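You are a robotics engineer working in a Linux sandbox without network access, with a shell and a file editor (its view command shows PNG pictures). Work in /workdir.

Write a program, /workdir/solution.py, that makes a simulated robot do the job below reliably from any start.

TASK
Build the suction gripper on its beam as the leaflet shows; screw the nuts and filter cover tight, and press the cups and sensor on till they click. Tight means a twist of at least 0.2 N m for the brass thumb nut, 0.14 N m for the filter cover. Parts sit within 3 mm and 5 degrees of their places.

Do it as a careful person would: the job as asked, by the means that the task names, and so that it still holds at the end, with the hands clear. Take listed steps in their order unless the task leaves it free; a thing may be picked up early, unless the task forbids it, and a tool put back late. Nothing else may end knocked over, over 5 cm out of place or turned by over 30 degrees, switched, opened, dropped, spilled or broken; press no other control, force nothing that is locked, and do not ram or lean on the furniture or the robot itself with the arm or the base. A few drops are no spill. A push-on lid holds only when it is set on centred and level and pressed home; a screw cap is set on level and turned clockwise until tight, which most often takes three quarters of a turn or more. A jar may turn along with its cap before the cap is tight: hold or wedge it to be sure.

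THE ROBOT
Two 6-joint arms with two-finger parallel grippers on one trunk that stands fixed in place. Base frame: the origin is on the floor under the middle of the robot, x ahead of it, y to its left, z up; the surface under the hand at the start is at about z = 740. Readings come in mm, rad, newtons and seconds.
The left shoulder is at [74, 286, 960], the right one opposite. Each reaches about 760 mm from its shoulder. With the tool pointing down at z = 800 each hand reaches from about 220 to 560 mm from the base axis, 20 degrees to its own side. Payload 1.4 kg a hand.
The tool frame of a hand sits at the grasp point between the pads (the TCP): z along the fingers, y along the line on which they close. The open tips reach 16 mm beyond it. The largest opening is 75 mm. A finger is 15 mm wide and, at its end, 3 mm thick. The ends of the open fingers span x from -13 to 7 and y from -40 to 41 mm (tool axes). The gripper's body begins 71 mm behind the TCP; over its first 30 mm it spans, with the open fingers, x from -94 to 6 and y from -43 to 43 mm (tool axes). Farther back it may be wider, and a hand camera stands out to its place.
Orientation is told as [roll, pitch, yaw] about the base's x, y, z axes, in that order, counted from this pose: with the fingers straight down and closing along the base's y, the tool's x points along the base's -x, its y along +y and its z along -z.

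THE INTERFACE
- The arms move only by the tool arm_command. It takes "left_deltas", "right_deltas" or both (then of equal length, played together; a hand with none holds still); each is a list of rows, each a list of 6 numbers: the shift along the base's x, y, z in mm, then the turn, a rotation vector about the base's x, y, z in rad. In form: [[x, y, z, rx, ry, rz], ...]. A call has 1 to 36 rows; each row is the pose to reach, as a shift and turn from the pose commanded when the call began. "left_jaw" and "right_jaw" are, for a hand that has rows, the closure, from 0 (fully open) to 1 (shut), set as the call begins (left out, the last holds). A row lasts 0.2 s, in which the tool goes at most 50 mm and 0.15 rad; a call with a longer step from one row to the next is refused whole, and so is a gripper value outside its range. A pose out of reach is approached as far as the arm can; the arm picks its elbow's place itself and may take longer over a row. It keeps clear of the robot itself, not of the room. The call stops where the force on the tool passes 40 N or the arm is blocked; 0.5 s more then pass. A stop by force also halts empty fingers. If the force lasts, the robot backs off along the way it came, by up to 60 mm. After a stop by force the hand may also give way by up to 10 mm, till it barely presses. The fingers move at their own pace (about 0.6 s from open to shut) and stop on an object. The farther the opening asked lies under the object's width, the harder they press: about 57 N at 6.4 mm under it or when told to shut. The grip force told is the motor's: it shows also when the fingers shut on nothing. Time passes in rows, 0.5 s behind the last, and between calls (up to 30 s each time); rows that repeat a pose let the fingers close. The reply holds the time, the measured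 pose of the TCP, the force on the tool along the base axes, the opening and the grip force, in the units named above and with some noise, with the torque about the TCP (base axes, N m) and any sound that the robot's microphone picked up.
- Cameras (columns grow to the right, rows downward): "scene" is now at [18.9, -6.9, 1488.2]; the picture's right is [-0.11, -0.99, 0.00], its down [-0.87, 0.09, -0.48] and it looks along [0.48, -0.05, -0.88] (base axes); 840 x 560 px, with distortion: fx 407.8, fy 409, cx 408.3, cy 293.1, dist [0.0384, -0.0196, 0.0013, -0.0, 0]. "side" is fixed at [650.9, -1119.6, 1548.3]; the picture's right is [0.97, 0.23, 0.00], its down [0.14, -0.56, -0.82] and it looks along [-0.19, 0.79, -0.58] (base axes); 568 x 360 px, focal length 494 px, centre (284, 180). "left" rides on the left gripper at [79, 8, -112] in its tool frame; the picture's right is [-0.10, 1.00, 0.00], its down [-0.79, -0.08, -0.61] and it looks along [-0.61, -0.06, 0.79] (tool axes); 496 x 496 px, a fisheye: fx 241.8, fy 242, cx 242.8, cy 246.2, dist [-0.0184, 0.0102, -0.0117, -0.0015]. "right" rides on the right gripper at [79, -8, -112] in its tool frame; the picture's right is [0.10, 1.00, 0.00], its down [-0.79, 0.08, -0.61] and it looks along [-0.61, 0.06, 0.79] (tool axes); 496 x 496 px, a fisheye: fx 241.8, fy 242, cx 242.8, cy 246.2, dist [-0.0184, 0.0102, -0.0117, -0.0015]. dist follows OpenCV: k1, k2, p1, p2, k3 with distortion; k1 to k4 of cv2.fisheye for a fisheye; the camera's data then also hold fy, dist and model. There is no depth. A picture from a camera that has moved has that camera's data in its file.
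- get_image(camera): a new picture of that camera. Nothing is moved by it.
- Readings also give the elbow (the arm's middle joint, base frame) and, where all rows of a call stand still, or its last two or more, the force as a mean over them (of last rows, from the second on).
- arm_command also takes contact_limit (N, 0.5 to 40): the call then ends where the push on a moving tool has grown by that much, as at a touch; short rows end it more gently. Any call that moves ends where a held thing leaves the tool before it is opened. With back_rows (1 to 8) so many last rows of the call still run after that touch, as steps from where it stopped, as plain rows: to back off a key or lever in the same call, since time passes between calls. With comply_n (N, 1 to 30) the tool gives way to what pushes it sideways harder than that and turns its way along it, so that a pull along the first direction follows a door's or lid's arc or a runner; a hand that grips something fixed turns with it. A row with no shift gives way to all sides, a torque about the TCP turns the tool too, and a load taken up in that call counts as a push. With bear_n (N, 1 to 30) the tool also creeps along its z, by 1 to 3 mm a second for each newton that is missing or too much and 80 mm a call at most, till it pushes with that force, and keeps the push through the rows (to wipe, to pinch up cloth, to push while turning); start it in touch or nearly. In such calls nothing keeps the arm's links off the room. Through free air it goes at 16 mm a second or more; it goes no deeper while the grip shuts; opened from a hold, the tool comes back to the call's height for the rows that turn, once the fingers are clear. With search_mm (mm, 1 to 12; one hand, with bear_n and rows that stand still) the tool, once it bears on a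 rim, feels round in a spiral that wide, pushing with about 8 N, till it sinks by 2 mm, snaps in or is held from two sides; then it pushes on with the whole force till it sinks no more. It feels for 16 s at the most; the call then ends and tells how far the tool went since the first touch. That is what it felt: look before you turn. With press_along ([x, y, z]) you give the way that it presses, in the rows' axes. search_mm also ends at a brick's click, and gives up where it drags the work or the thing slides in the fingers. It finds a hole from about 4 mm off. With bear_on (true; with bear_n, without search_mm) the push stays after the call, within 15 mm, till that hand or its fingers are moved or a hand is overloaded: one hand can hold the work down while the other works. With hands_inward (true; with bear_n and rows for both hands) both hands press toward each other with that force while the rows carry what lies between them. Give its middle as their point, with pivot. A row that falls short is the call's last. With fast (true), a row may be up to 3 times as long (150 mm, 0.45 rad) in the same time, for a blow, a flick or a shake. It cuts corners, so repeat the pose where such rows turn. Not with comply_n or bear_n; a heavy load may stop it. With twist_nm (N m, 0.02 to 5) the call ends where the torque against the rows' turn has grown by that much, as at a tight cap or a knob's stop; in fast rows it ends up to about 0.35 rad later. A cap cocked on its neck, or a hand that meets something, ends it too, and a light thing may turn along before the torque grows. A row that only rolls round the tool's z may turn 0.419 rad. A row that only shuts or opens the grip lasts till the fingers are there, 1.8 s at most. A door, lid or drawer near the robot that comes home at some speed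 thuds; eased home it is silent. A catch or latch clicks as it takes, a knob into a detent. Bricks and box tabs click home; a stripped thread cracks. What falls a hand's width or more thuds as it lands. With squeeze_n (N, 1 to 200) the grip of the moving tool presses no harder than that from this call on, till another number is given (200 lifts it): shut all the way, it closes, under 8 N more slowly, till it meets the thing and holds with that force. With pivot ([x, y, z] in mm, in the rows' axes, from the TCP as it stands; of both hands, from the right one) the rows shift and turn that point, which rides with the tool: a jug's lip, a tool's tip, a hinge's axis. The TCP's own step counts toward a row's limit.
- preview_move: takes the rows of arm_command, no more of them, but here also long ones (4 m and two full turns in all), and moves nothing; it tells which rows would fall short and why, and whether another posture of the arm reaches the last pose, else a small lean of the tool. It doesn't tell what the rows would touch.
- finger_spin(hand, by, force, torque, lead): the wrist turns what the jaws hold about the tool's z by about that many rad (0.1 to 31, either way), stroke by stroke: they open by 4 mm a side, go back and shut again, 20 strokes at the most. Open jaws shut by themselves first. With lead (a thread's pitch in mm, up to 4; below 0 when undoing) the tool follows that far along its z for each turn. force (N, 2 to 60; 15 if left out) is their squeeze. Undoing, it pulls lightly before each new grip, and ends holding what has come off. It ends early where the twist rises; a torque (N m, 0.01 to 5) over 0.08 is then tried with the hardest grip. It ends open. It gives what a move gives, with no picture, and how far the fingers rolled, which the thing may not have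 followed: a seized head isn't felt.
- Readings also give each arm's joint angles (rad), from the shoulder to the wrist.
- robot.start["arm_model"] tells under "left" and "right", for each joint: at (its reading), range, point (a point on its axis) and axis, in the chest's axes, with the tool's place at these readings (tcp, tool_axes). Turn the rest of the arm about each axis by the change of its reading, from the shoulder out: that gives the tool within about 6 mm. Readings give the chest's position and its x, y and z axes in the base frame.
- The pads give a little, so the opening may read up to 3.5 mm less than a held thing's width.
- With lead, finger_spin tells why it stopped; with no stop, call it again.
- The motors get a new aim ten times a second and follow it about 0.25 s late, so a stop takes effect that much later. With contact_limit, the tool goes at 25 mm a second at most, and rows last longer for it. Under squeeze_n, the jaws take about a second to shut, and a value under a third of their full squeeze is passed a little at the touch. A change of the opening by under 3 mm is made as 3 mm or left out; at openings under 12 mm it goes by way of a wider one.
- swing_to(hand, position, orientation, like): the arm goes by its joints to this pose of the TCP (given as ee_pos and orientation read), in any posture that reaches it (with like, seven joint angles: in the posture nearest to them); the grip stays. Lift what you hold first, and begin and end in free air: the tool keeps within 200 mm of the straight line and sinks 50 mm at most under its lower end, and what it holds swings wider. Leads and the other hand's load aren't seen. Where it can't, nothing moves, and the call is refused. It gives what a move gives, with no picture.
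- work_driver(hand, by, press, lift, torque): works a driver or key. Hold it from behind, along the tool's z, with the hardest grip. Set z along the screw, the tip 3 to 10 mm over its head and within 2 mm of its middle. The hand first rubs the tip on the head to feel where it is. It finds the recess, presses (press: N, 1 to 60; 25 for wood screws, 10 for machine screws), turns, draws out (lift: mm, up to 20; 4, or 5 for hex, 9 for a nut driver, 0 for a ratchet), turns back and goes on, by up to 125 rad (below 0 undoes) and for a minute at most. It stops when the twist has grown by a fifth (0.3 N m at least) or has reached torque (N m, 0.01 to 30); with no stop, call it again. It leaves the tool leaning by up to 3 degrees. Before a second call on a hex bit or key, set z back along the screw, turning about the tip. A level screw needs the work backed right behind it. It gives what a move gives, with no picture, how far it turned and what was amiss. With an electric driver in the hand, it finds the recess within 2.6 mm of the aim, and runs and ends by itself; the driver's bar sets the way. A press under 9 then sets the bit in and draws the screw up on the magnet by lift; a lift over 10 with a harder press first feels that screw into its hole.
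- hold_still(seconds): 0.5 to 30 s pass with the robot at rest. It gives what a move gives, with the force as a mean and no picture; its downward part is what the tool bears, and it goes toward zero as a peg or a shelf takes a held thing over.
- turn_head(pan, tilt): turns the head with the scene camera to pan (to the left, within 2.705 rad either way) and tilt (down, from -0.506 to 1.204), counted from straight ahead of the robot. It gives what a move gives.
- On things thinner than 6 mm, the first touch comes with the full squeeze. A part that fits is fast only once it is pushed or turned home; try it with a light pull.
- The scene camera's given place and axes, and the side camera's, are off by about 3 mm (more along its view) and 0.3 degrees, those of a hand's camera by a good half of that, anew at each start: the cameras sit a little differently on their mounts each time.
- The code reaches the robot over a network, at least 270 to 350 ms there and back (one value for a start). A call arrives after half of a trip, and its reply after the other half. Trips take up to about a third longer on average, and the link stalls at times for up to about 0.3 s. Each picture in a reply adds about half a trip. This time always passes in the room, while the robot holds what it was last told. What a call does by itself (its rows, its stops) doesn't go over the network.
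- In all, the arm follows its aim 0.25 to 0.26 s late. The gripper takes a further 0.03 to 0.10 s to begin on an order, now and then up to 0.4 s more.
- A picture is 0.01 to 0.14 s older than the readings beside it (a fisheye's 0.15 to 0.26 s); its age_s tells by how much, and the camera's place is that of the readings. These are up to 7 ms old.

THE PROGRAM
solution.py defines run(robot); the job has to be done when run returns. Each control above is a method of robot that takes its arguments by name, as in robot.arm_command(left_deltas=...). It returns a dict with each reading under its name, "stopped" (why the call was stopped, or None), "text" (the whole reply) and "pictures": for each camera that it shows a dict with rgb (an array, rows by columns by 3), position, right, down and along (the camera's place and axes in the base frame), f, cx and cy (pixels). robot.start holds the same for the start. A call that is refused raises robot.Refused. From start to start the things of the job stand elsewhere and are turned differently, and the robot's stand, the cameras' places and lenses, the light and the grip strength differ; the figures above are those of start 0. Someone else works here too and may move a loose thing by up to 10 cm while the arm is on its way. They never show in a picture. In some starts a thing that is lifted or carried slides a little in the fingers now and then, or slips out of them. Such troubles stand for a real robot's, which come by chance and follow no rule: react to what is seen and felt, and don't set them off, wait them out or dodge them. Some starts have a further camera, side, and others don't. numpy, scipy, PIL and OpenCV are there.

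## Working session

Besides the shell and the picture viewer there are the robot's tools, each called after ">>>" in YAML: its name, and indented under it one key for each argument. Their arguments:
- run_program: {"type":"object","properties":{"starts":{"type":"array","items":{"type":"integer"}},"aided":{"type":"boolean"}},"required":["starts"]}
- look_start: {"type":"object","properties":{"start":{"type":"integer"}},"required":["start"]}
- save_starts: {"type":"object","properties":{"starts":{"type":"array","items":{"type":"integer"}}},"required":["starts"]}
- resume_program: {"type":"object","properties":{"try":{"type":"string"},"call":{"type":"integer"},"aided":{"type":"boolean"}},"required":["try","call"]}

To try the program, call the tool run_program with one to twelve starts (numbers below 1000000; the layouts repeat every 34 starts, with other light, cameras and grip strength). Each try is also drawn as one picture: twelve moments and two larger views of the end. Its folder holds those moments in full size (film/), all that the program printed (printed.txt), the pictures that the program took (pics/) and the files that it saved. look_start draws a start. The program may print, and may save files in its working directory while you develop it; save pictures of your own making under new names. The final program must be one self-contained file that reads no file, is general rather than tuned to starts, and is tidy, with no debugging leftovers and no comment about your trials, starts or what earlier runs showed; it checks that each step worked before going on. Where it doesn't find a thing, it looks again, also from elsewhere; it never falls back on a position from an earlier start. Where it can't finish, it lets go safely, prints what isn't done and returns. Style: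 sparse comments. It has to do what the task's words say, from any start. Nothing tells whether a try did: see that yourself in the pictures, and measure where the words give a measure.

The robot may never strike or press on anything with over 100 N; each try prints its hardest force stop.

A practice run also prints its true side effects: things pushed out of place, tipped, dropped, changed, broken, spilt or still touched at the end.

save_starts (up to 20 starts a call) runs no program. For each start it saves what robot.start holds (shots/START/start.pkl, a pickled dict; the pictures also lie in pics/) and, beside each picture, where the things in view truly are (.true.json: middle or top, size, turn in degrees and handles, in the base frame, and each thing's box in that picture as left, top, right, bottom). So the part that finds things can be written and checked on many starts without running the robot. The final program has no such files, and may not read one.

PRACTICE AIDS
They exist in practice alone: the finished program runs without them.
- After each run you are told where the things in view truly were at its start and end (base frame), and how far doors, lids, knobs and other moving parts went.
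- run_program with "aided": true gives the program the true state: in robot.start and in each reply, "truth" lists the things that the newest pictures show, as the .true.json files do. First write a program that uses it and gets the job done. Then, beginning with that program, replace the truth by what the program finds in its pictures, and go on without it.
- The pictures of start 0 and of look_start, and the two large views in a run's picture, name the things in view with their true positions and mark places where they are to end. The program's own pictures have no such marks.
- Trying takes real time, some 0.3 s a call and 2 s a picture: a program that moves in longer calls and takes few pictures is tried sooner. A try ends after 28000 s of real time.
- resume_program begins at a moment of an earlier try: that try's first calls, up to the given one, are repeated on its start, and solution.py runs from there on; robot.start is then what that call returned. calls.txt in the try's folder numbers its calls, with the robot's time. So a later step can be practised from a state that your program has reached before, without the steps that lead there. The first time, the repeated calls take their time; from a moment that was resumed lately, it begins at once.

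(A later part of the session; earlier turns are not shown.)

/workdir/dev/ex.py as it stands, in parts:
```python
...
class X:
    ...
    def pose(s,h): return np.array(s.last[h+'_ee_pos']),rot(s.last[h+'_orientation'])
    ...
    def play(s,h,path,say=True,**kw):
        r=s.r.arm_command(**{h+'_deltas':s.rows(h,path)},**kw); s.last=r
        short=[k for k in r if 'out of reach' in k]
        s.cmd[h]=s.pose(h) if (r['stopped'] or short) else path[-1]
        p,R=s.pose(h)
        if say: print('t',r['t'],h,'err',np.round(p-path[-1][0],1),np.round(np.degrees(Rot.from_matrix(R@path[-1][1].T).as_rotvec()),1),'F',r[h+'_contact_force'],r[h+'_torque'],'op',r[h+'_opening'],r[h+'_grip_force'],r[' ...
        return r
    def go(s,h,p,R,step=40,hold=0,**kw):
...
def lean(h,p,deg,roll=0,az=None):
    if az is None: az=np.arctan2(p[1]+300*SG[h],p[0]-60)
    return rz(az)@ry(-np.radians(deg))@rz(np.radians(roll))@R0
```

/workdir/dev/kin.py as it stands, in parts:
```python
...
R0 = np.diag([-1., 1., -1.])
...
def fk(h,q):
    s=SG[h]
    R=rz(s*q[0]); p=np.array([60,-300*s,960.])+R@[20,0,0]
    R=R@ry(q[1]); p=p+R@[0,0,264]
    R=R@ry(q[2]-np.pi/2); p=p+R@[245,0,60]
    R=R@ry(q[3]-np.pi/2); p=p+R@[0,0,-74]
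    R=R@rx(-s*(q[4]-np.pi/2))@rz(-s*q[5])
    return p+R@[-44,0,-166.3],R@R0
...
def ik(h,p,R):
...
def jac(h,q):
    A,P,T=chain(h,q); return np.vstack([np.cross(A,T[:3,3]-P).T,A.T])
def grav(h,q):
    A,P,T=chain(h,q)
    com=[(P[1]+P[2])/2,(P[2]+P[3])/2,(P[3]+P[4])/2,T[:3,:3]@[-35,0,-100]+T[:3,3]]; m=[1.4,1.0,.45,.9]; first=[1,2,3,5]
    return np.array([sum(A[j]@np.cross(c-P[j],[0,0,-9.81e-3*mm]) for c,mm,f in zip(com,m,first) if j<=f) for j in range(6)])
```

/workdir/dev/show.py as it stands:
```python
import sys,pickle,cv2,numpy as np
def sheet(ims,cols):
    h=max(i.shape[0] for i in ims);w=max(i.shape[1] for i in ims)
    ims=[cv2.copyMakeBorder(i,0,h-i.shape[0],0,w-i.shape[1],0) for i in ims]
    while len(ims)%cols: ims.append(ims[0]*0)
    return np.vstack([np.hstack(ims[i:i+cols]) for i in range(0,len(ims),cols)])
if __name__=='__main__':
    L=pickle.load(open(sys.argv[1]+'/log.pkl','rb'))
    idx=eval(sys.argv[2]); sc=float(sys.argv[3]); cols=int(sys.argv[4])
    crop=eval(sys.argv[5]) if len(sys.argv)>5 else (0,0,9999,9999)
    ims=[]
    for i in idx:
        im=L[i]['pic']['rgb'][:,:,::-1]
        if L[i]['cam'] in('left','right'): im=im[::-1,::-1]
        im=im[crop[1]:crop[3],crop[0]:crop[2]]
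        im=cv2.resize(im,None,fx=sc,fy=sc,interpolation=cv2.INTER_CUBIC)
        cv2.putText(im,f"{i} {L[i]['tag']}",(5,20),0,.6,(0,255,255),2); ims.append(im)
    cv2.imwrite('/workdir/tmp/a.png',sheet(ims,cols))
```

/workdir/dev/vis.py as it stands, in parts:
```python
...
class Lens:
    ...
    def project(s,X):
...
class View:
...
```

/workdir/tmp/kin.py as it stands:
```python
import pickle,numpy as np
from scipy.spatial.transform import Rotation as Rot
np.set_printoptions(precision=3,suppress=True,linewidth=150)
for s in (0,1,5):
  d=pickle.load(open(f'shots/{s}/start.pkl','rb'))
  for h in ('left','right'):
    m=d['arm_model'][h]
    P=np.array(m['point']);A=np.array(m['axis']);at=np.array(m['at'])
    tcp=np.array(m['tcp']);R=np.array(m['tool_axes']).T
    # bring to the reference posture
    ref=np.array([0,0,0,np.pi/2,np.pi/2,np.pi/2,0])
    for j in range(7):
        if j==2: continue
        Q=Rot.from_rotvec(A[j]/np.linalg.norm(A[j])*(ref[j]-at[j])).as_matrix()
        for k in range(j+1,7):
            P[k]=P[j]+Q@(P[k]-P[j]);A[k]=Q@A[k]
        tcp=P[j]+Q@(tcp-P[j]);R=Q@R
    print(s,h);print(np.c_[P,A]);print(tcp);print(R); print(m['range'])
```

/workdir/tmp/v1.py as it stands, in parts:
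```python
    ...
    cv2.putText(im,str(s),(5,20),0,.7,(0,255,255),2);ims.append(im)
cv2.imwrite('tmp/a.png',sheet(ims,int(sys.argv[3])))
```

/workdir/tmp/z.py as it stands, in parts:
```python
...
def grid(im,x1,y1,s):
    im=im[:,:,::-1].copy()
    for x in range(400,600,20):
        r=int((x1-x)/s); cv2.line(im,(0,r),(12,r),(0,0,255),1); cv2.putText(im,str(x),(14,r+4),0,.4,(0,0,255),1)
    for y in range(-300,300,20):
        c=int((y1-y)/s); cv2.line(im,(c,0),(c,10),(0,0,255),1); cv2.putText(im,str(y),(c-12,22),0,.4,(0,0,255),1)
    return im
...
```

```bash
cd /workdir; cat > solution.py <<'E'
import os; os.environ['OMP_NUM_THREADS']=os.environ['OPENBLAS_NUM_THREADS']='1'
import sys,time; sys.path.insert(0,'/workdir/dev')
from ex import *
BAND=np.array([8,28,20,26,9,14])*1e-3
def run(robot):
    st=int(os.getcwd().split('start')[-1]); rng=np.random.default_rng(st)
    x=X(robot); log=[]
    x.go('left',[300,330,980],R0,say=False)
    h='right'; S=np.array([1,1,-1,1,1,1])
    def send(Q,tag,**kw):
        try: r=x.play(h,[fk(h,q) for q in Q],say=False,fast=True)
        except robot.Refused as e: print(tag,e); return
        log.append(dict(tag=tag,Q=np.array(Q),t=r['t'],q=ik(h,*x.pose(h)),qr=np.delete(r[h+'_joint angles'],2),F=np.r_[r[h+'_contact_force'],r[h+'_torque']],stop=r['stopped'],**kw))
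    for p,deg in(([400,-300,900],10),([600,-250,930],38)):
        R=lean(h,p,deg,20); x.go(h,p,R,say=False); q0=ik(h,np.array(p,float),R)
        for k in range(24):
            q=q0+rng.uniform(-2,2,6)*BAND; send([q],'step',q0=q0); send([q]*3,'hold',q0=q0)
        for k in range(36):
            q=q0+rng.uniform(-2,2,6)*BAND; send([q],'pre',q0=q0)
            a0,a1,n,rep=[(3,.8,8,1),(2,.6,6,2),(2.5,1.,14,1),(1.6,.7,8,2)][k%4]
            Q=[q0+S*BAND*a*(-1)**i for i,a in enumerate(np.linspace(a0,a1,n)) for _ in range(rep)]+[q0]
            send(Q,'dither',q0=q0,par=(a0,a1,n,rep))
        for k in range(40):
            q=log[-1]['q']
            a=rng.uniform(1,3.5,6)*np.where(abs(q-q0)>.03,np.sign(q0-q),rng.choice([-1,1],6))
            send([q,q,q+a*BAND,q],'pulse',q0=q0,a=a,before=q)
    pickle.dump(log,open('log.pkl','wb'))
E
```

```text
(no output)
```

>>> run_program:
  starts: [0]
  aided: true

```text
start 0: the program ran to its end; ended at 594 s after 323 calls; force stops 0; side effects: none; picture: runs/009_start0/film.png
truly, at the start (base frame, mm): blue cross arm middle [405.0, -115.0, 763.0], turned 9.0 degrees; blue cross arm middle [310.0, 76.0, 763.0], turned -177.0 degrees; blue cross arm middle [464.0, 390.0, 763.0], turned -78.0 degrees; blue cross arm middle [340.0, 307.0, 763.0], turned 0.0 degrees; white filter element middle [619.0, -170.0, 751.0], turned -147.0 degrees; brass thumb nut middle [623.0, 378.0, 747.0], turned 13.0 degrees; red suction cup middle [541.0, -432.0, 751.0], turned -36.0 degrees; red suction cup middle [660.0, -262.0, 751.0], turned 101.0 degrees; brass thumb nut middle [556.0, 32.0, 747.0], turned 22.0 degrees; red suction cup middle [293.0, -297.0, 751.0], turned 53.0 degrees; red suction cup middle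 [359.0, 77.0, 751.0], turned 28.0 degrees; brass thumb nut middle [296.0, 233.0, 747.0], turned 169.0 degrees; red suction cup middle [572.0, -247.0, 751.0], turned 80.0 degrees; red suction cup middle [246.0, -141.0, 751.0], turned -121.0 degrees; brass thumb nut middle [644.0, 333.0, 747.0], turned 169.0 degrees; red suction cup middle [402.0, 167.0, 751.0], turned 134.0 degrees
truly, at the end (base frame, mm): blue cross arm middle [405.0, -115.0, 763.0], turned 9.0 degrees; blue cross arm middle [310.0, 76.0, 763.0], turned -177.0 degrees; blue cross arm middle [464.0, 390.0, 763.0], turned -78.0 degrees; blue cross arm middle [340.0, 307.0, 763.0], turned 0.0 degrees; white filter element middle [619.0, -170.0, 751.0], turned -147.0 degrees; brass thumb nut middle [623.0, 378.0, 747.0], turned 13.0 degrees; red suction cup middle [541.0, -432.0, 751.0], turned -36.0 degrees; red suction cup middle [660.0, -262.0, 751.0], turned 101.0 degrees; brass thumb nut middle [556.0, 32.0, 747.0], turned 22.0 degrees; red suction cup middle [293.0, -297.0, 751.0], turned 53.0 degrees; red suction cup middle [359.0, 77.0, 751.0], turned 28.0 degrees; brass thumb nut middle [296.0, 233.0, 747.0], turned 169.0 degrees; red suction cup middle [572.0, -247.0, 751.0], turned 80.0 degrees; red suction cup middle [246.0, -141.0, 751.0], turned -121.0 degrees; brass thumb nut middle [644.0, 333.0, 747.0], turned 169.0 degrees; red suction cup middle [402.0, 167.0, 751.0], turned 134.0 degrees
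```

```bash
cd /workdir; cat > tmp/fr.py <<'E'
import sys;sys.path.insert(0,'dev')
from kin import *
import pickle,matplotlib
matplotlib.use('Agg');import matplotlib.pyplot as plt
np.set_printoptions(precision=1,suppress=True,linewidth=190)
L=pickle.load(open('runs/009_start0/log.pkl','rb'));h='right'
BAND=np.array([8,28,20,26,9,14])*1e-3
fig,ax=plt.subplots(6,6,figsize=(17,14))
for ip,q0 in enumerate([L[0]['q0'],L[-1]['q0']]):
    M=[l for l in L if np.allclose(l['q0'],q0)]
    H=[l for l in M if l['tag']=='hold']
    tau=np.array([jac(h,l['q']).T@(l['F']*np.r_[[1e-3]*3,[1]*3]) for l in H]);d=np.array([l['Q'][-1]-l['q'] for l in H])
    print('K',[np.round(np.polyfit(d[:,j],tau[:,j],1),2) for j in range(6)],'grav',grav(h,q0))
    for j in range(6):
        ax[3*ip,j].plot(d[:,j]*1e3,tau[:,j],'.')
        for tag,k,c in(('step',1,'b.'),('hold',2,'r.'),('pre',1,'c.')):
            P=np.array([(l['Q'][-1][j]-M[i-k]['q'][j],l['Q'][-1][j]-l['q'][j]) for i,l in enumerate(M) if l['tag']==tag and i>=k])*1e3
            ax[3*ip+1,j].plot(*P.T,c);ax[3*ip+1,j].grid(True)
        P=np.array([(l['a'][j]*BAND[j],l['q'][j]-l['before'][j]) for l in M if l['tag']=='pulse'])*1e3
        ax[3*ip+2,j].plot(*P.T,'.');ax[3*ip+2,j].grid(True)
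    for par in sorted({l['par'] for l in M if l['tag']=='dither'}):
        E=np.array([l['q']-q0 for l in M if l.get('par')==par])
        X=E@jac(h,q0).T
        print(par,'mean',E.mean(0)*1e3,'sd',E.std(0)*1e3,'xyz',X.mean(0)[:3],X.std(0)[:3])
plt.tight_layout();plt.savefig('tmp/a.png',dpi=90)
E
python3 tmp/fr.py
```

```text
Traceback (most recent call last):
  File "/workdir/tmp/fr.py", line 3, in <module>
    import pickle,matplotlib
ModuleNotFoundError: No module named 'matplotlib'
```

View /workdir/tmp/a.png

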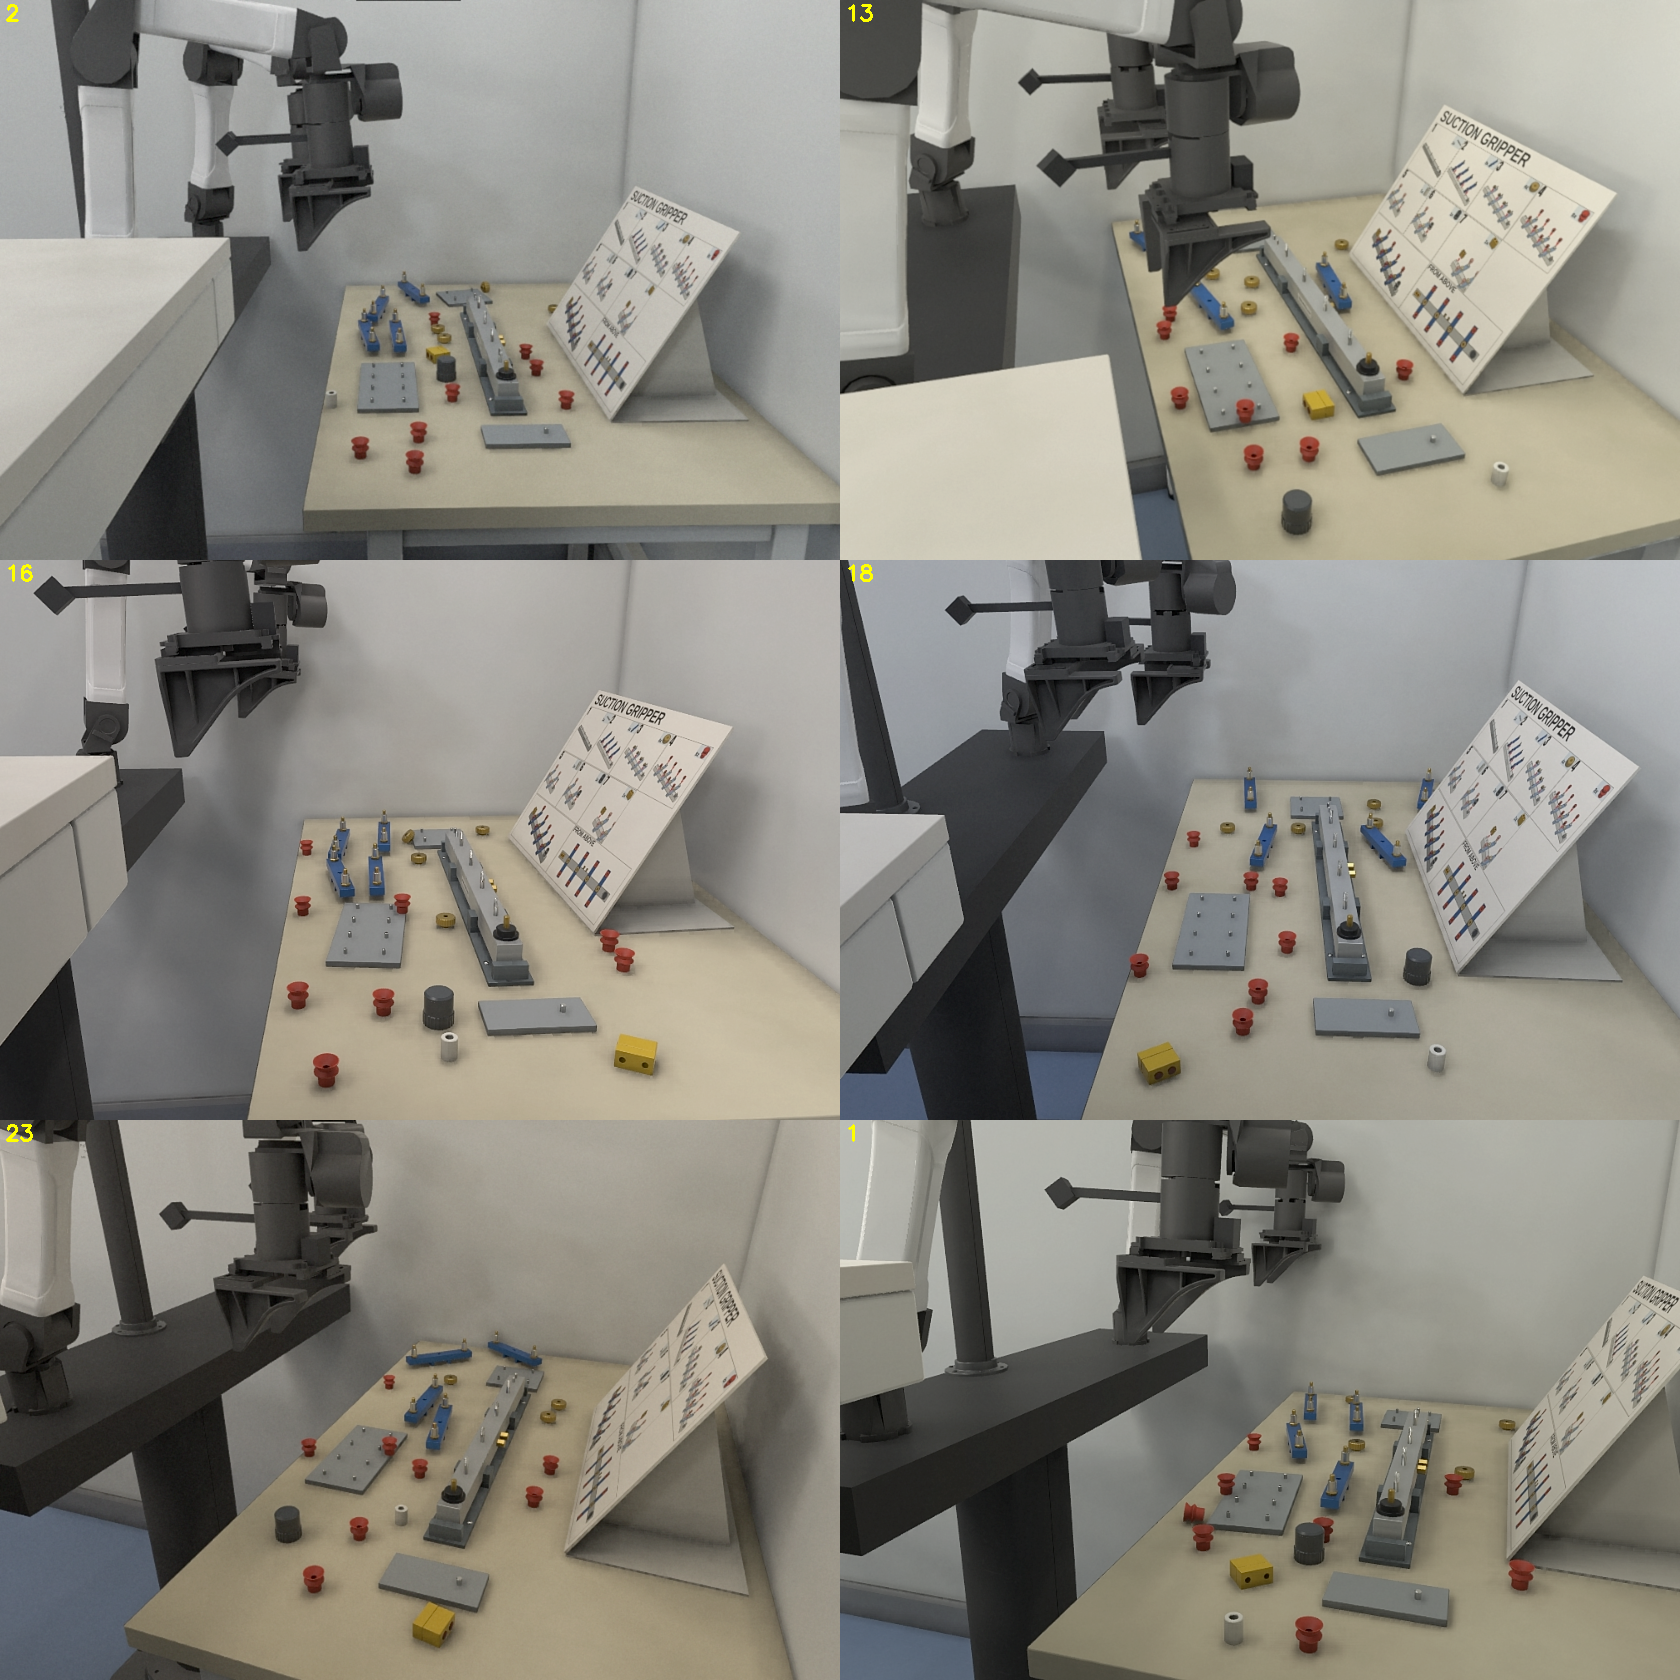

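```bash
cd /workdir; cat > dev/plot.py <<'E'
import cv2,numpy as np
from show import sheet
CS=[(200,0,0),(0,0,220),(0,160,0),(160,160,0),(160,0,160),(0,140,220)]
def plot(series,title='',w=260,h=200,line=False):
    im=np.full((h,w,3),255,np.uint8);A=np.vstack([np.asarray(s,float) for s in series if len(s)]);lo,hi=A.min(0),A.max(0);hi=hi+1e-9
    f=lambda p:tuple(np.round([30+(p[0]-lo[0])/(hi[0]-lo[0])*(w-38),h-18-(p[1]-lo[1])/(hi[1]-lo[1])*(h-34)]).astype(int))
    for k in(0,1):
        st=10**np.floor(np.log10((hi[k]-lo[k])/3));st*=[m for m in(5,2,1) if (hi[k]-lo[k])/(st*m)>=3 or m==1][0]
        for v in np.arange(np.ceil(lo[k]/st),hi[k]/st)*st:
            a,b=lo.copy(),hi.copy();a[k]=b[k]=v;cv2.line(im,f(a),f(b),(120,)*3 if abs(v)<1e-9 else (215,)*3)
            cv2.putText(im,'%g'%round(v,6),(f(a)[0]-8,h-5) if k==0 else (1,f(a)[1]+3),0,.32,(0,0,0))
    for s,c in zip(series,CS*5):
        for p in s: cv2.circle(im,f(p),2,c,-1)
        if line: cv2.polylines(im,[np.array([f(p) for p in s],np.int32)],False,c)
    cv2.putText(im,title,(30,11),0,.4,(0,0,0));return im
E
cat > tmp/fr.py <<'E'
import sys;sys.path.insert(0,'dev')
from kin import *
from plot import *
import pickle
np.set_printoptions(precision=1,suppress=True,linewidth=190)
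L=pickle.load(open('runs/009_start0/log.pkl','rb'));h='right'
BAND=np.array([8,28,20,26,9,14])*1e-3
ims=[]
for ip,q0 in enumerate([L[0]['q0'],L[-1]['q0']]):
    M=[l for l in L if np.allclose(l['q0'],q0)]
    H=[l for l in M if l['tag']=='hold']
    tau=np.array([jac(h,l['q']).T@(l['F']*np.r_[[1e-3]*3,[1]*3]) for l in H]);d=np.array([l['Q'][-1]-l['q'] for l in H])
    print('K',[np.round(np.polyfit(d[:,j],tau[:,j],1),2).tolist() for j in range(6)],'grav',grav(h,q0))
    for j in range(6):
        ims.append(plot([np.array([(l['Q'][-1][j]-M[i-k]['q'][j],l['Q'][-1][j]-l['q'][j]) for i,l in enumerate(M) if l['tag']==tag and i>=k])*1e3 for tag,k in(('step',1),('hold',2),('pre',1))],f'step j{j+1}'))
    for j in range(6):
        ims.append(plot([np.array([(l['a'][j]*BAND[j],l['q'][j]-l['before'][j]) for l in M if l['tag']=='pulse'])*1e3],f'pulse j{j+1}'))
    for par in sorted({l['par'] for l in M if l['tag']=='dither'}):
        E=np.array([l['q']-q0 for l in M if l.get('par')==par])
        X=E@jac(h,q0).T
        print(par,'mean',E.mean(0)*1e3,'sd',E.std(0)*1e3,'xyz',X.mean(0)[:3],X.std(0)[:3])
cv2.imwrite('tmp/a.png',sheet(ims,6))
E
python3 tmp/fr.py
```

```text
K [[-2.0, 0.01], [-5.18, 0.02], [-44.97, -0.12], [-3.16, -0.06], [-2.24, 0.0], [-1.54, -0.01]] grav [ 0.   6.9  4.6  0.2 -0.   0. ]
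(1.6, 0.7, 8, 2) mean [0.8 2.8 3.5 0.1 1.1 1.3] sd [1.  1.6 2.3 1.4 0.4 1.1] xyz [-1.3  0.1 -1.8] [0.3 0.4 0.4]
(2, 0.6, 6, 2) mean [-0.4  1.4  7.  -1.5  1.6  0.5] sd [1.  2.4 2.4 1.9 0.9 1.1] xyz [-1.9 -0.5 -2.1] [0.7 0.4 0.7]
(2.5, 1.0, 14, 1) mean [1.  4.7 5.1 0.4 1.5 1.7] sd [1.7 2.1 1.6 1.7 1.  2.2] xyz [-2.   0.1 -2.7] [0.4 0.6 0.5]
(3, 0.8, 8, 1) mean [1.3 6.1 3.5 2.1 1.8 2. ] sd [1.7 2.  3.8 4.1 1.6 3.2] xyz [-2.   0.1 -2.8] [1.3 0.8 0.8]
K [[-23.78, -0.04], [-2.55, 0.07], [-49.97, -0.01], [7.04, 0.04], [-2.0, 0.01], [-0.9, -0.0]] grav [ 0.  10.   5.4  0.8 -0.   0. ]
(1.6, 0.7, 8, 2) mean [0.2 5.8 4.3 0.2 0.2 0.8] sd [0.7 2.6 5.5 2.1 1.7 1.7] xyz [-1.3 -0.  -4.6] [1.1 0.3 1.9]
(2, 0.6, 6, 2) mean [1.2 3.7 2.1 1.9 1.2 1.4] sd [1.4 2.7 2.8 2.  1.7 1.7] xyz [-1.1  0.4 -2.9] [0.7 0.7 1.5]
(2.5, 1.0, 14, 1) mean [ 0.6  5.4  8.7 -0.8 -0.1  1.3] sd [1.7 5.2 5.7 2.8 2.2 2.4] xyz [-2.1  0.1 -5.9] [1.2 0.9 3.6]
(3, 0.8, 8, 1) mean [ 0.9 10.5  4.   2.4  0.5  2.5] sd [1.1 5.9 8.4 5.6 1.7 1.5] xyz [-1.9  0.3 -7.3] [1.2 0.6 1.9]
```

View /workdir/tmp/a.png

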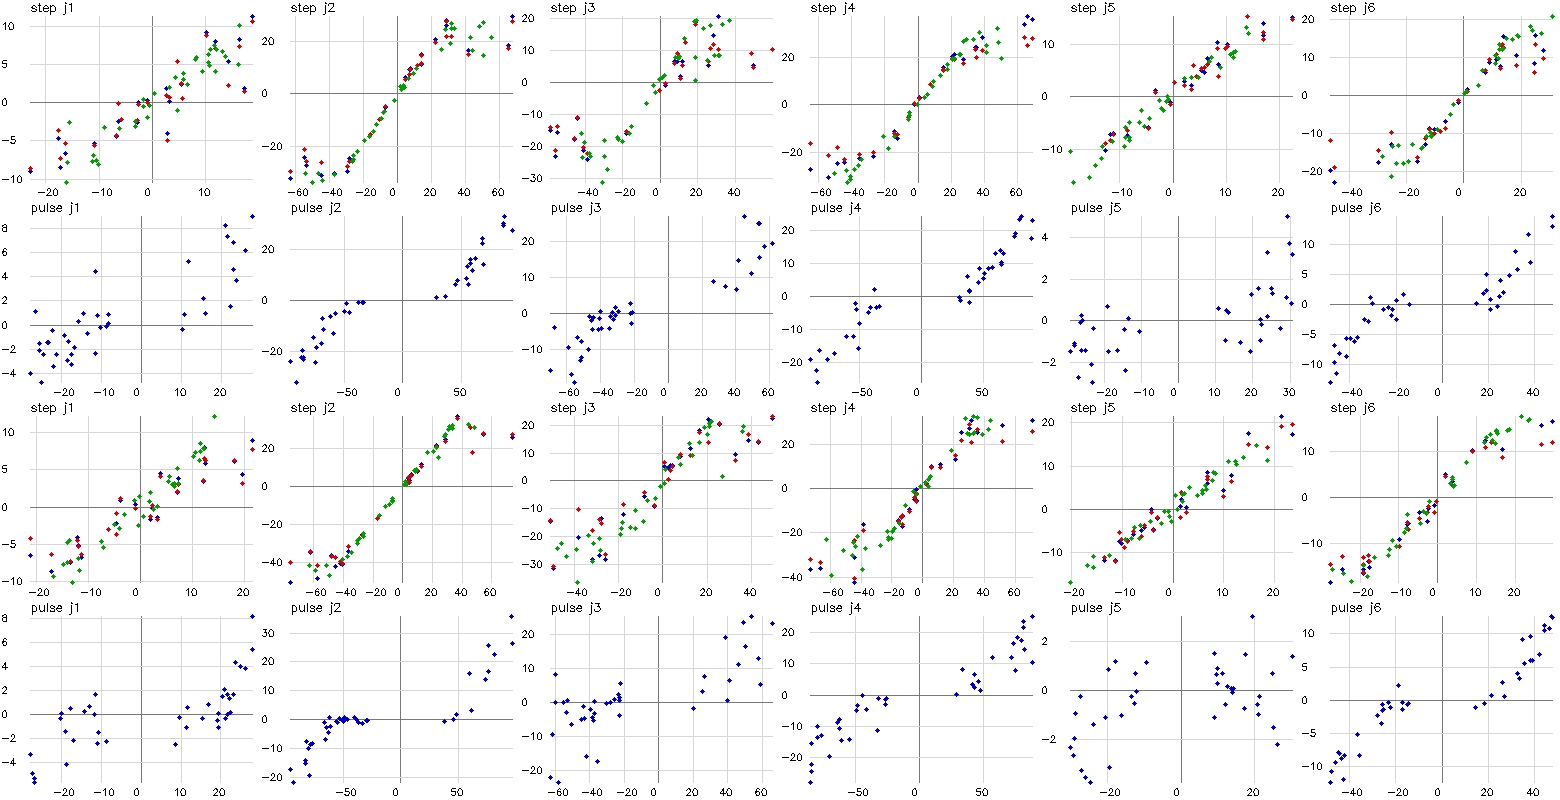

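```bash
cd /workdir; sed -i "s/^BAND=/for l in L: l['q0r']=l['q']; l['q']=l['qr']\nfor a,b in zip(L,L[1:]):\n    if b['tag']=='pulse': b['a']=b['a']+(b['before']-a['q'])\/(np.array([8,28,20,26,9,14])*1e-3); b['before']=a['q']\nBAND=/" tmp/fr.py; cat >> tmp/fr.py <<'E'
D=np.array([l['q0r']-l['q'] for l in L])*1e3;print('ik-read',D.mean(0),D.std(0))
D=np.array([fk(h,l['q0r'])[0]-fk(h,l['q'])[0] for l in L]);print('pos',D.mean(0),D.std(0))
np.set_printoptions(precision=2)
for q0 in [L[0]['q0'],L[-1]['q0']]:
    H=[l for l in L if np.allclose(l['q0'],q0) and l['tag']!='pulse']
    d=np.array([np.r_[l['Q'][-1]-l['q'],1] for l in H]);F=np.array([l['F'] for l in H])
    A=np.linalg.lstsq(d,F,rcond=None)[0];print(A.T,(d@A-F).std(0));print((jac(h,q0)*np.r_[[1e-3]*3,[1]*3][:,None]).T@A.T)
    print(np.linalg.pinv(jac(h,q0)[:3].T*1e-3))
E
python3 tmp/fr.py
```

```text
K [[-1.24, 0.01], [-5.19, 0.02], [-44.07, -0.12], [-2.83, -0.06], [-2.74, 0.0], [-1.52, -0.01]] grav [ 0.   6.9  4.6  0.2 -0.   0. ]
(1.6, 0.7, 8, 2) mean [0.9 2.5 3.9 0.2 1.8 1.1] sd [0.9 1.7 2.1 1.2 0.  1. ] xyz [-1.4  0.  -1.7] [0.4 0.3 0.5]
(2, 0.6, 6, 2) mean [-0.5  1.1  7.6 -1.8  2.2  0.6] sd [1.5 2.5 2.8 2.  0.5 1.3] xyz [-2.  -0.6 -2.2] [0.7 0.5 0.8]
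(2.5, 1.0, 14, 1) mean [1.  4.8 4.9 0.4 2.  2. ] sd [1.3 2.3 1.2 1.5 0.9 2. ] xyz [-1.9  0.  -2.7] [0.4 0.5 0.6]
(3, 0.8, 8, 1) mean [1.5 6.  3.6 2.  2.2 1.9] sd [1.5 2.1 3.4 3.8 1.3 3.1] xyz [-2.   0.1 -2.8] [1.3 0.7 0.8]
K [[-24.38, -0.04], [-2.52, 0.07], [-49.64, -0.02], [7.54, 0.04], [-1.76, 0.01], [-1.06, -0.0]] grav [ 0.  10.   5.4  0.8 -0.   0. ]
(1.6, 0.7, 8, 2) mean [ 0.3  5.6  5.4 -0.9  0.2  1. ] sd [1.3 2.5 5.9 2.6 1.7 1.3] xyz [-1.3  0.  -4.8] [1.1 0.5 1.9]
(2, 0.6, 6, 2) mean [0.8 4.1 1.9 2.  0.3 1.1] sd [1.5 2.9 2.8 2.6 1.8 1.7] xyz [-1.1  0.3 -3.1] [0.8 0.7 1.5]
(2.5, 1.0, 14, 1) mean [ 0.7  5.7  8.5 -0.4 -0.1  1.5] sd [2.1 5.2 5.8 2.4 1.6 2.5] xyz [-2.2  0.2 -6.1] [1.2 1.2 3.7]
(3, 0.8, 8, 1) mean [ 1.1 10.5  4.6  1.9  0.5  2.3] sd [1.1 5.7 9.2 5.2 1.7 1.6] xyz [-1.9  0.4 -7.4] [1.3 0.5 1.9]
ik-read [ 0.   0.1 -0.1  0.1 -0.2 -0.1] [0.7 0.8 1.3 1.3 1.  0.9]
pos [-0.  0. -0.] [0.2 0.3 0.3]
[[-12.99 -60.17  87.71  -4.93  -5.71   6.92   0.37]
 [-47.22  -4.83   9.08  -0.52  -5.71   3.68   0.06]
 [ -3.75  22.6   45.66 -10.37  14.85   8.    -0.  ]
 [ -0.59  -0.07   0.07   0.17   2.52  -0.56  -0.  ]
 [ -1.08   0.08   0.32  -2.44  -0.27   0.02   0.01]
 [  0.02  -0.16   0.1   -0.16   0.53   2.05   0.  ]] [0.71 0.54 0.52 0.02 0.02 0.02]
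[[-16.03  -1.8    3.18  -0.33  -1.41   3.3    0.03]
 [  1.04  -3.52 -19.56   1.17  -4.77  -2.94  -0.01]
 [  4.54  13.45 -38.3    1.62  -2.13  -4.11  -0.11]
 [  2.6   14.78 -21.16  -1.24   1.06  -1.68  -0.08]
 [  8.36   0.94  -0.55  -0.12  -1.43  -0.27  -0.01]
 [ -1.87   0.78  -1.13   0.26  -0.28  -2.09  -0.01]]
[[-0.1   1.23 -1.62 -2.33  0.01 -0.14]
 [ 2.34 -0.03 -0.02  0.   -1.15  0.29]
 [ 0.04 -2.71 -0.55  1.37  0.09  0.06]]
[[  6.66 -66.11 104.16   2.88  39.   -21.98   0.13]
 [-41.59  -9.54  10.86  -3.51   9.92 -10.44   0.01]
 [ 12.86  20.25  47.39  -6.73  -0.89  -9.84   0.02]
 [ -0.04   0.01   0.16   0.34   2.    -1.31  -0.  ]
 [  0.42   0.16  -0.19  -2.48   0.03  -0.88   0.01]
 [ -0.11   0.03  -0.36   0.04   0.97   1.69  -0.  ]] [1.35 0.59 0.63 0.02 0.02 0.02]
[[-22.9   -1.81   0.29  -2.     4.38  -2.85  -0.  ]
 [ -6.34  -8.4  -28.09   0.94  -0.95   5.12  -0.01]
 [ -4.64   8.96 -42.93  -0.63  -9.58   8.49  -0.03]
 [ -1.37  12.18 -28.14  -2.25  -8.69   5.38  -0.02]
 [  7.21   1.16  -0.     0.48  -3.43   1.45   0.  ]
 [ -1.8    0.45  -1.26  -0.09   0.26  -2.17  -0.  ]]
[[-0.24  1.96 -1.95 -2.69 -0.07 -0.15]
 [ 1.66  0.16 -0.18 -0.24 -0.52  0.12]
 [ 0.02 -1.85 -0.27  0.56  0.07  0.02]]
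```

View /workdir/tmp/a.png

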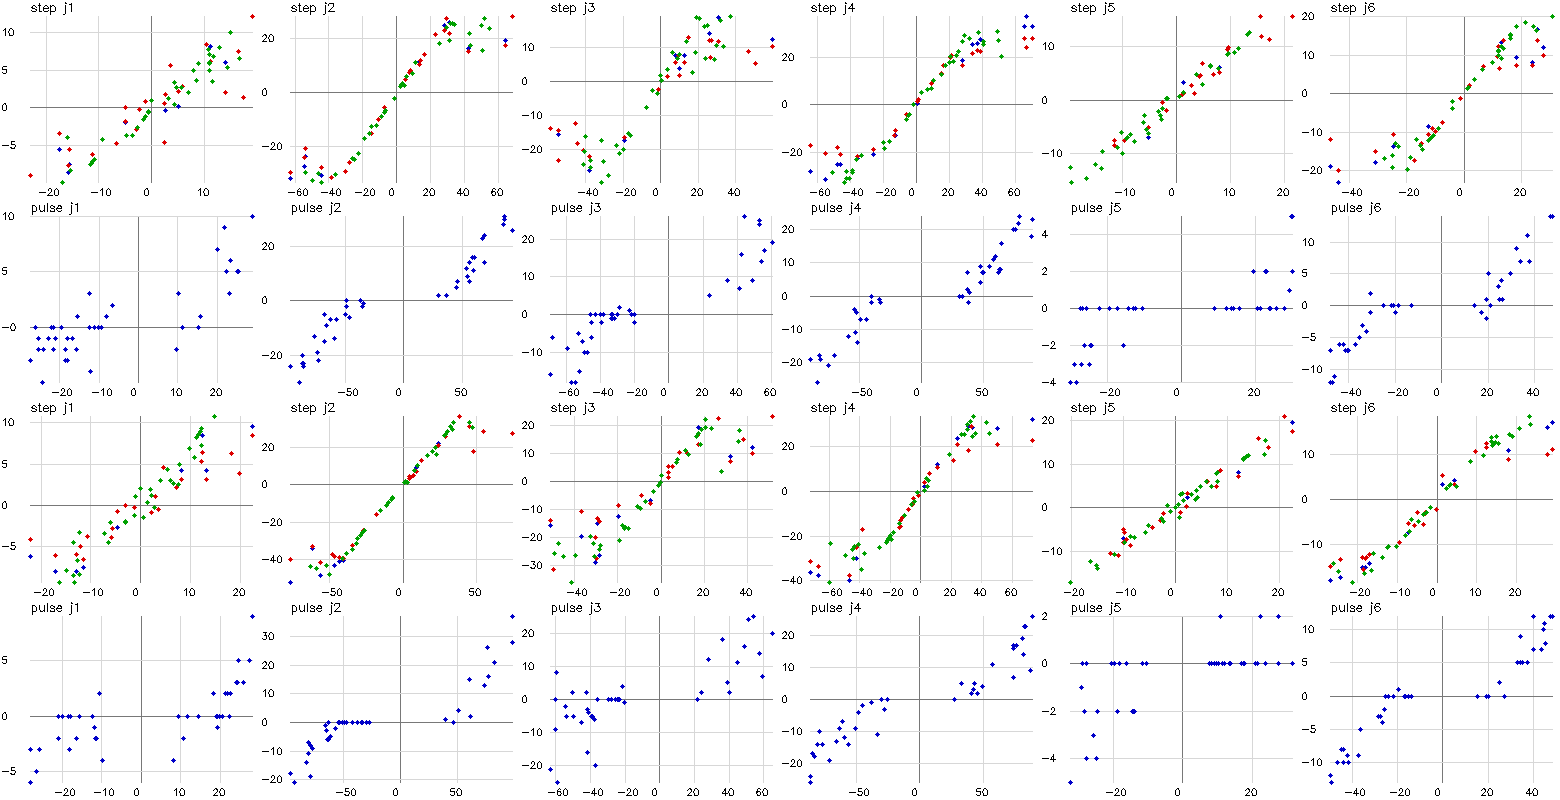

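```bash
cd /workdir; cat > tmp/f1.py <<'E'
import sys;sys.path.insert(0,'dev')
from loc import *
import pickle
from show import sheet
ims=[]
for s,h in((0,'right'),(5,'left')):
    d=pickle.load(open(f'shots/{s}/start.pkl','rb'));p=d['pictures'][h];v=View(p,d,h)
    print({k:p[k] for k in p if k!='rgb'})
    T=pose(rot(d[h+'_orientation']),d[h+'_ee_pos']);print(np.round(inv(T)@v.C,4))
    im=cv2.resize((255*(p['rgb'][:,:,::-1]/255.)**.55).astype('uint8'),None,fx=4,fy=4,interpolation=cv2.INTER_CUBIC)
    for g in(-1,1):
        for X in[(7,16),(-3,16),(12,-65),(8,0),(9,-20)]:
            u=v.lens.project(app(inv(MOUNT[h]),[X[0],g*37.5,X[1]]));cv2.circle(im,tuple(np.round(4*(u+.5)-.5).astype(int)),2,(0,0,255),-1)
    ims.append(im[190*4:370*4,70*4:430*4][::-1,::-1])
cv2.imwrite('tmp/a.png',sheet(ims,1))
E
python3 tmp/f1.py
```

```text
{'position': array([ 259.1, -214. , 1089.6]), 'right': array([-0.1049,  0.9943,  0.0184]), 'down': array([0.7784, 0.0706, 0.6237]), 'along': array([ 0.6188,  0.0797, -0.7814]), 'f': 241.8, 'cx': 242.8, 'cy': 246.2, 'fy': 242.0, 'dist': array([-0.0184,  0.0102, -0.0117, -0.0015]), 'model': 'fisheye', 'age_s': 0.23}
[[ 9.570000e-02 -7.859000e-01 -6.109000e-01  7.886000e+01]
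 [ 9.954000e-01  7.530000e-02  5.920000e-02 -8.135100e+00]
 [-5.000000e-04 -6.138000e-01  7.895000e-01 -1.129492e+02]
 [ 0.000000e+00  0.000000e+00  0.000000e+00  1.000000e+00]]
{'position': array([ 234.9,  122.7, 1091.2]), 'right': array([ 0.1096,  0.9939, -0.0109]), 'down': array([ 0.7805, -0.0793,  0.6201]), 'along': array([ 0.6155, -0.0765, -0.7845]), 'f': 241.8, 'cx': 242.8, 'cy': 246.2, 'fy': 242.0, 'dist': array([-0.0184,  0.0102, -0.0117, -0.0015]), 'model': 'fisheye', 'age_s': 0.199}
[[-9.860000e-02 -7.869000e-01 -6.092000e-01  7.939240e+01]
 [ 9.951000e-01 -7.800000e-02 -6.020000e-02  7.465300e+00]
 [-2.000000e-04 -6.122000e-01  7.907000e-01 -1.126168e+02]
 [ 0.000000e+00  0.000000e+00  0.000000e+00  1.000000e+00]]
```

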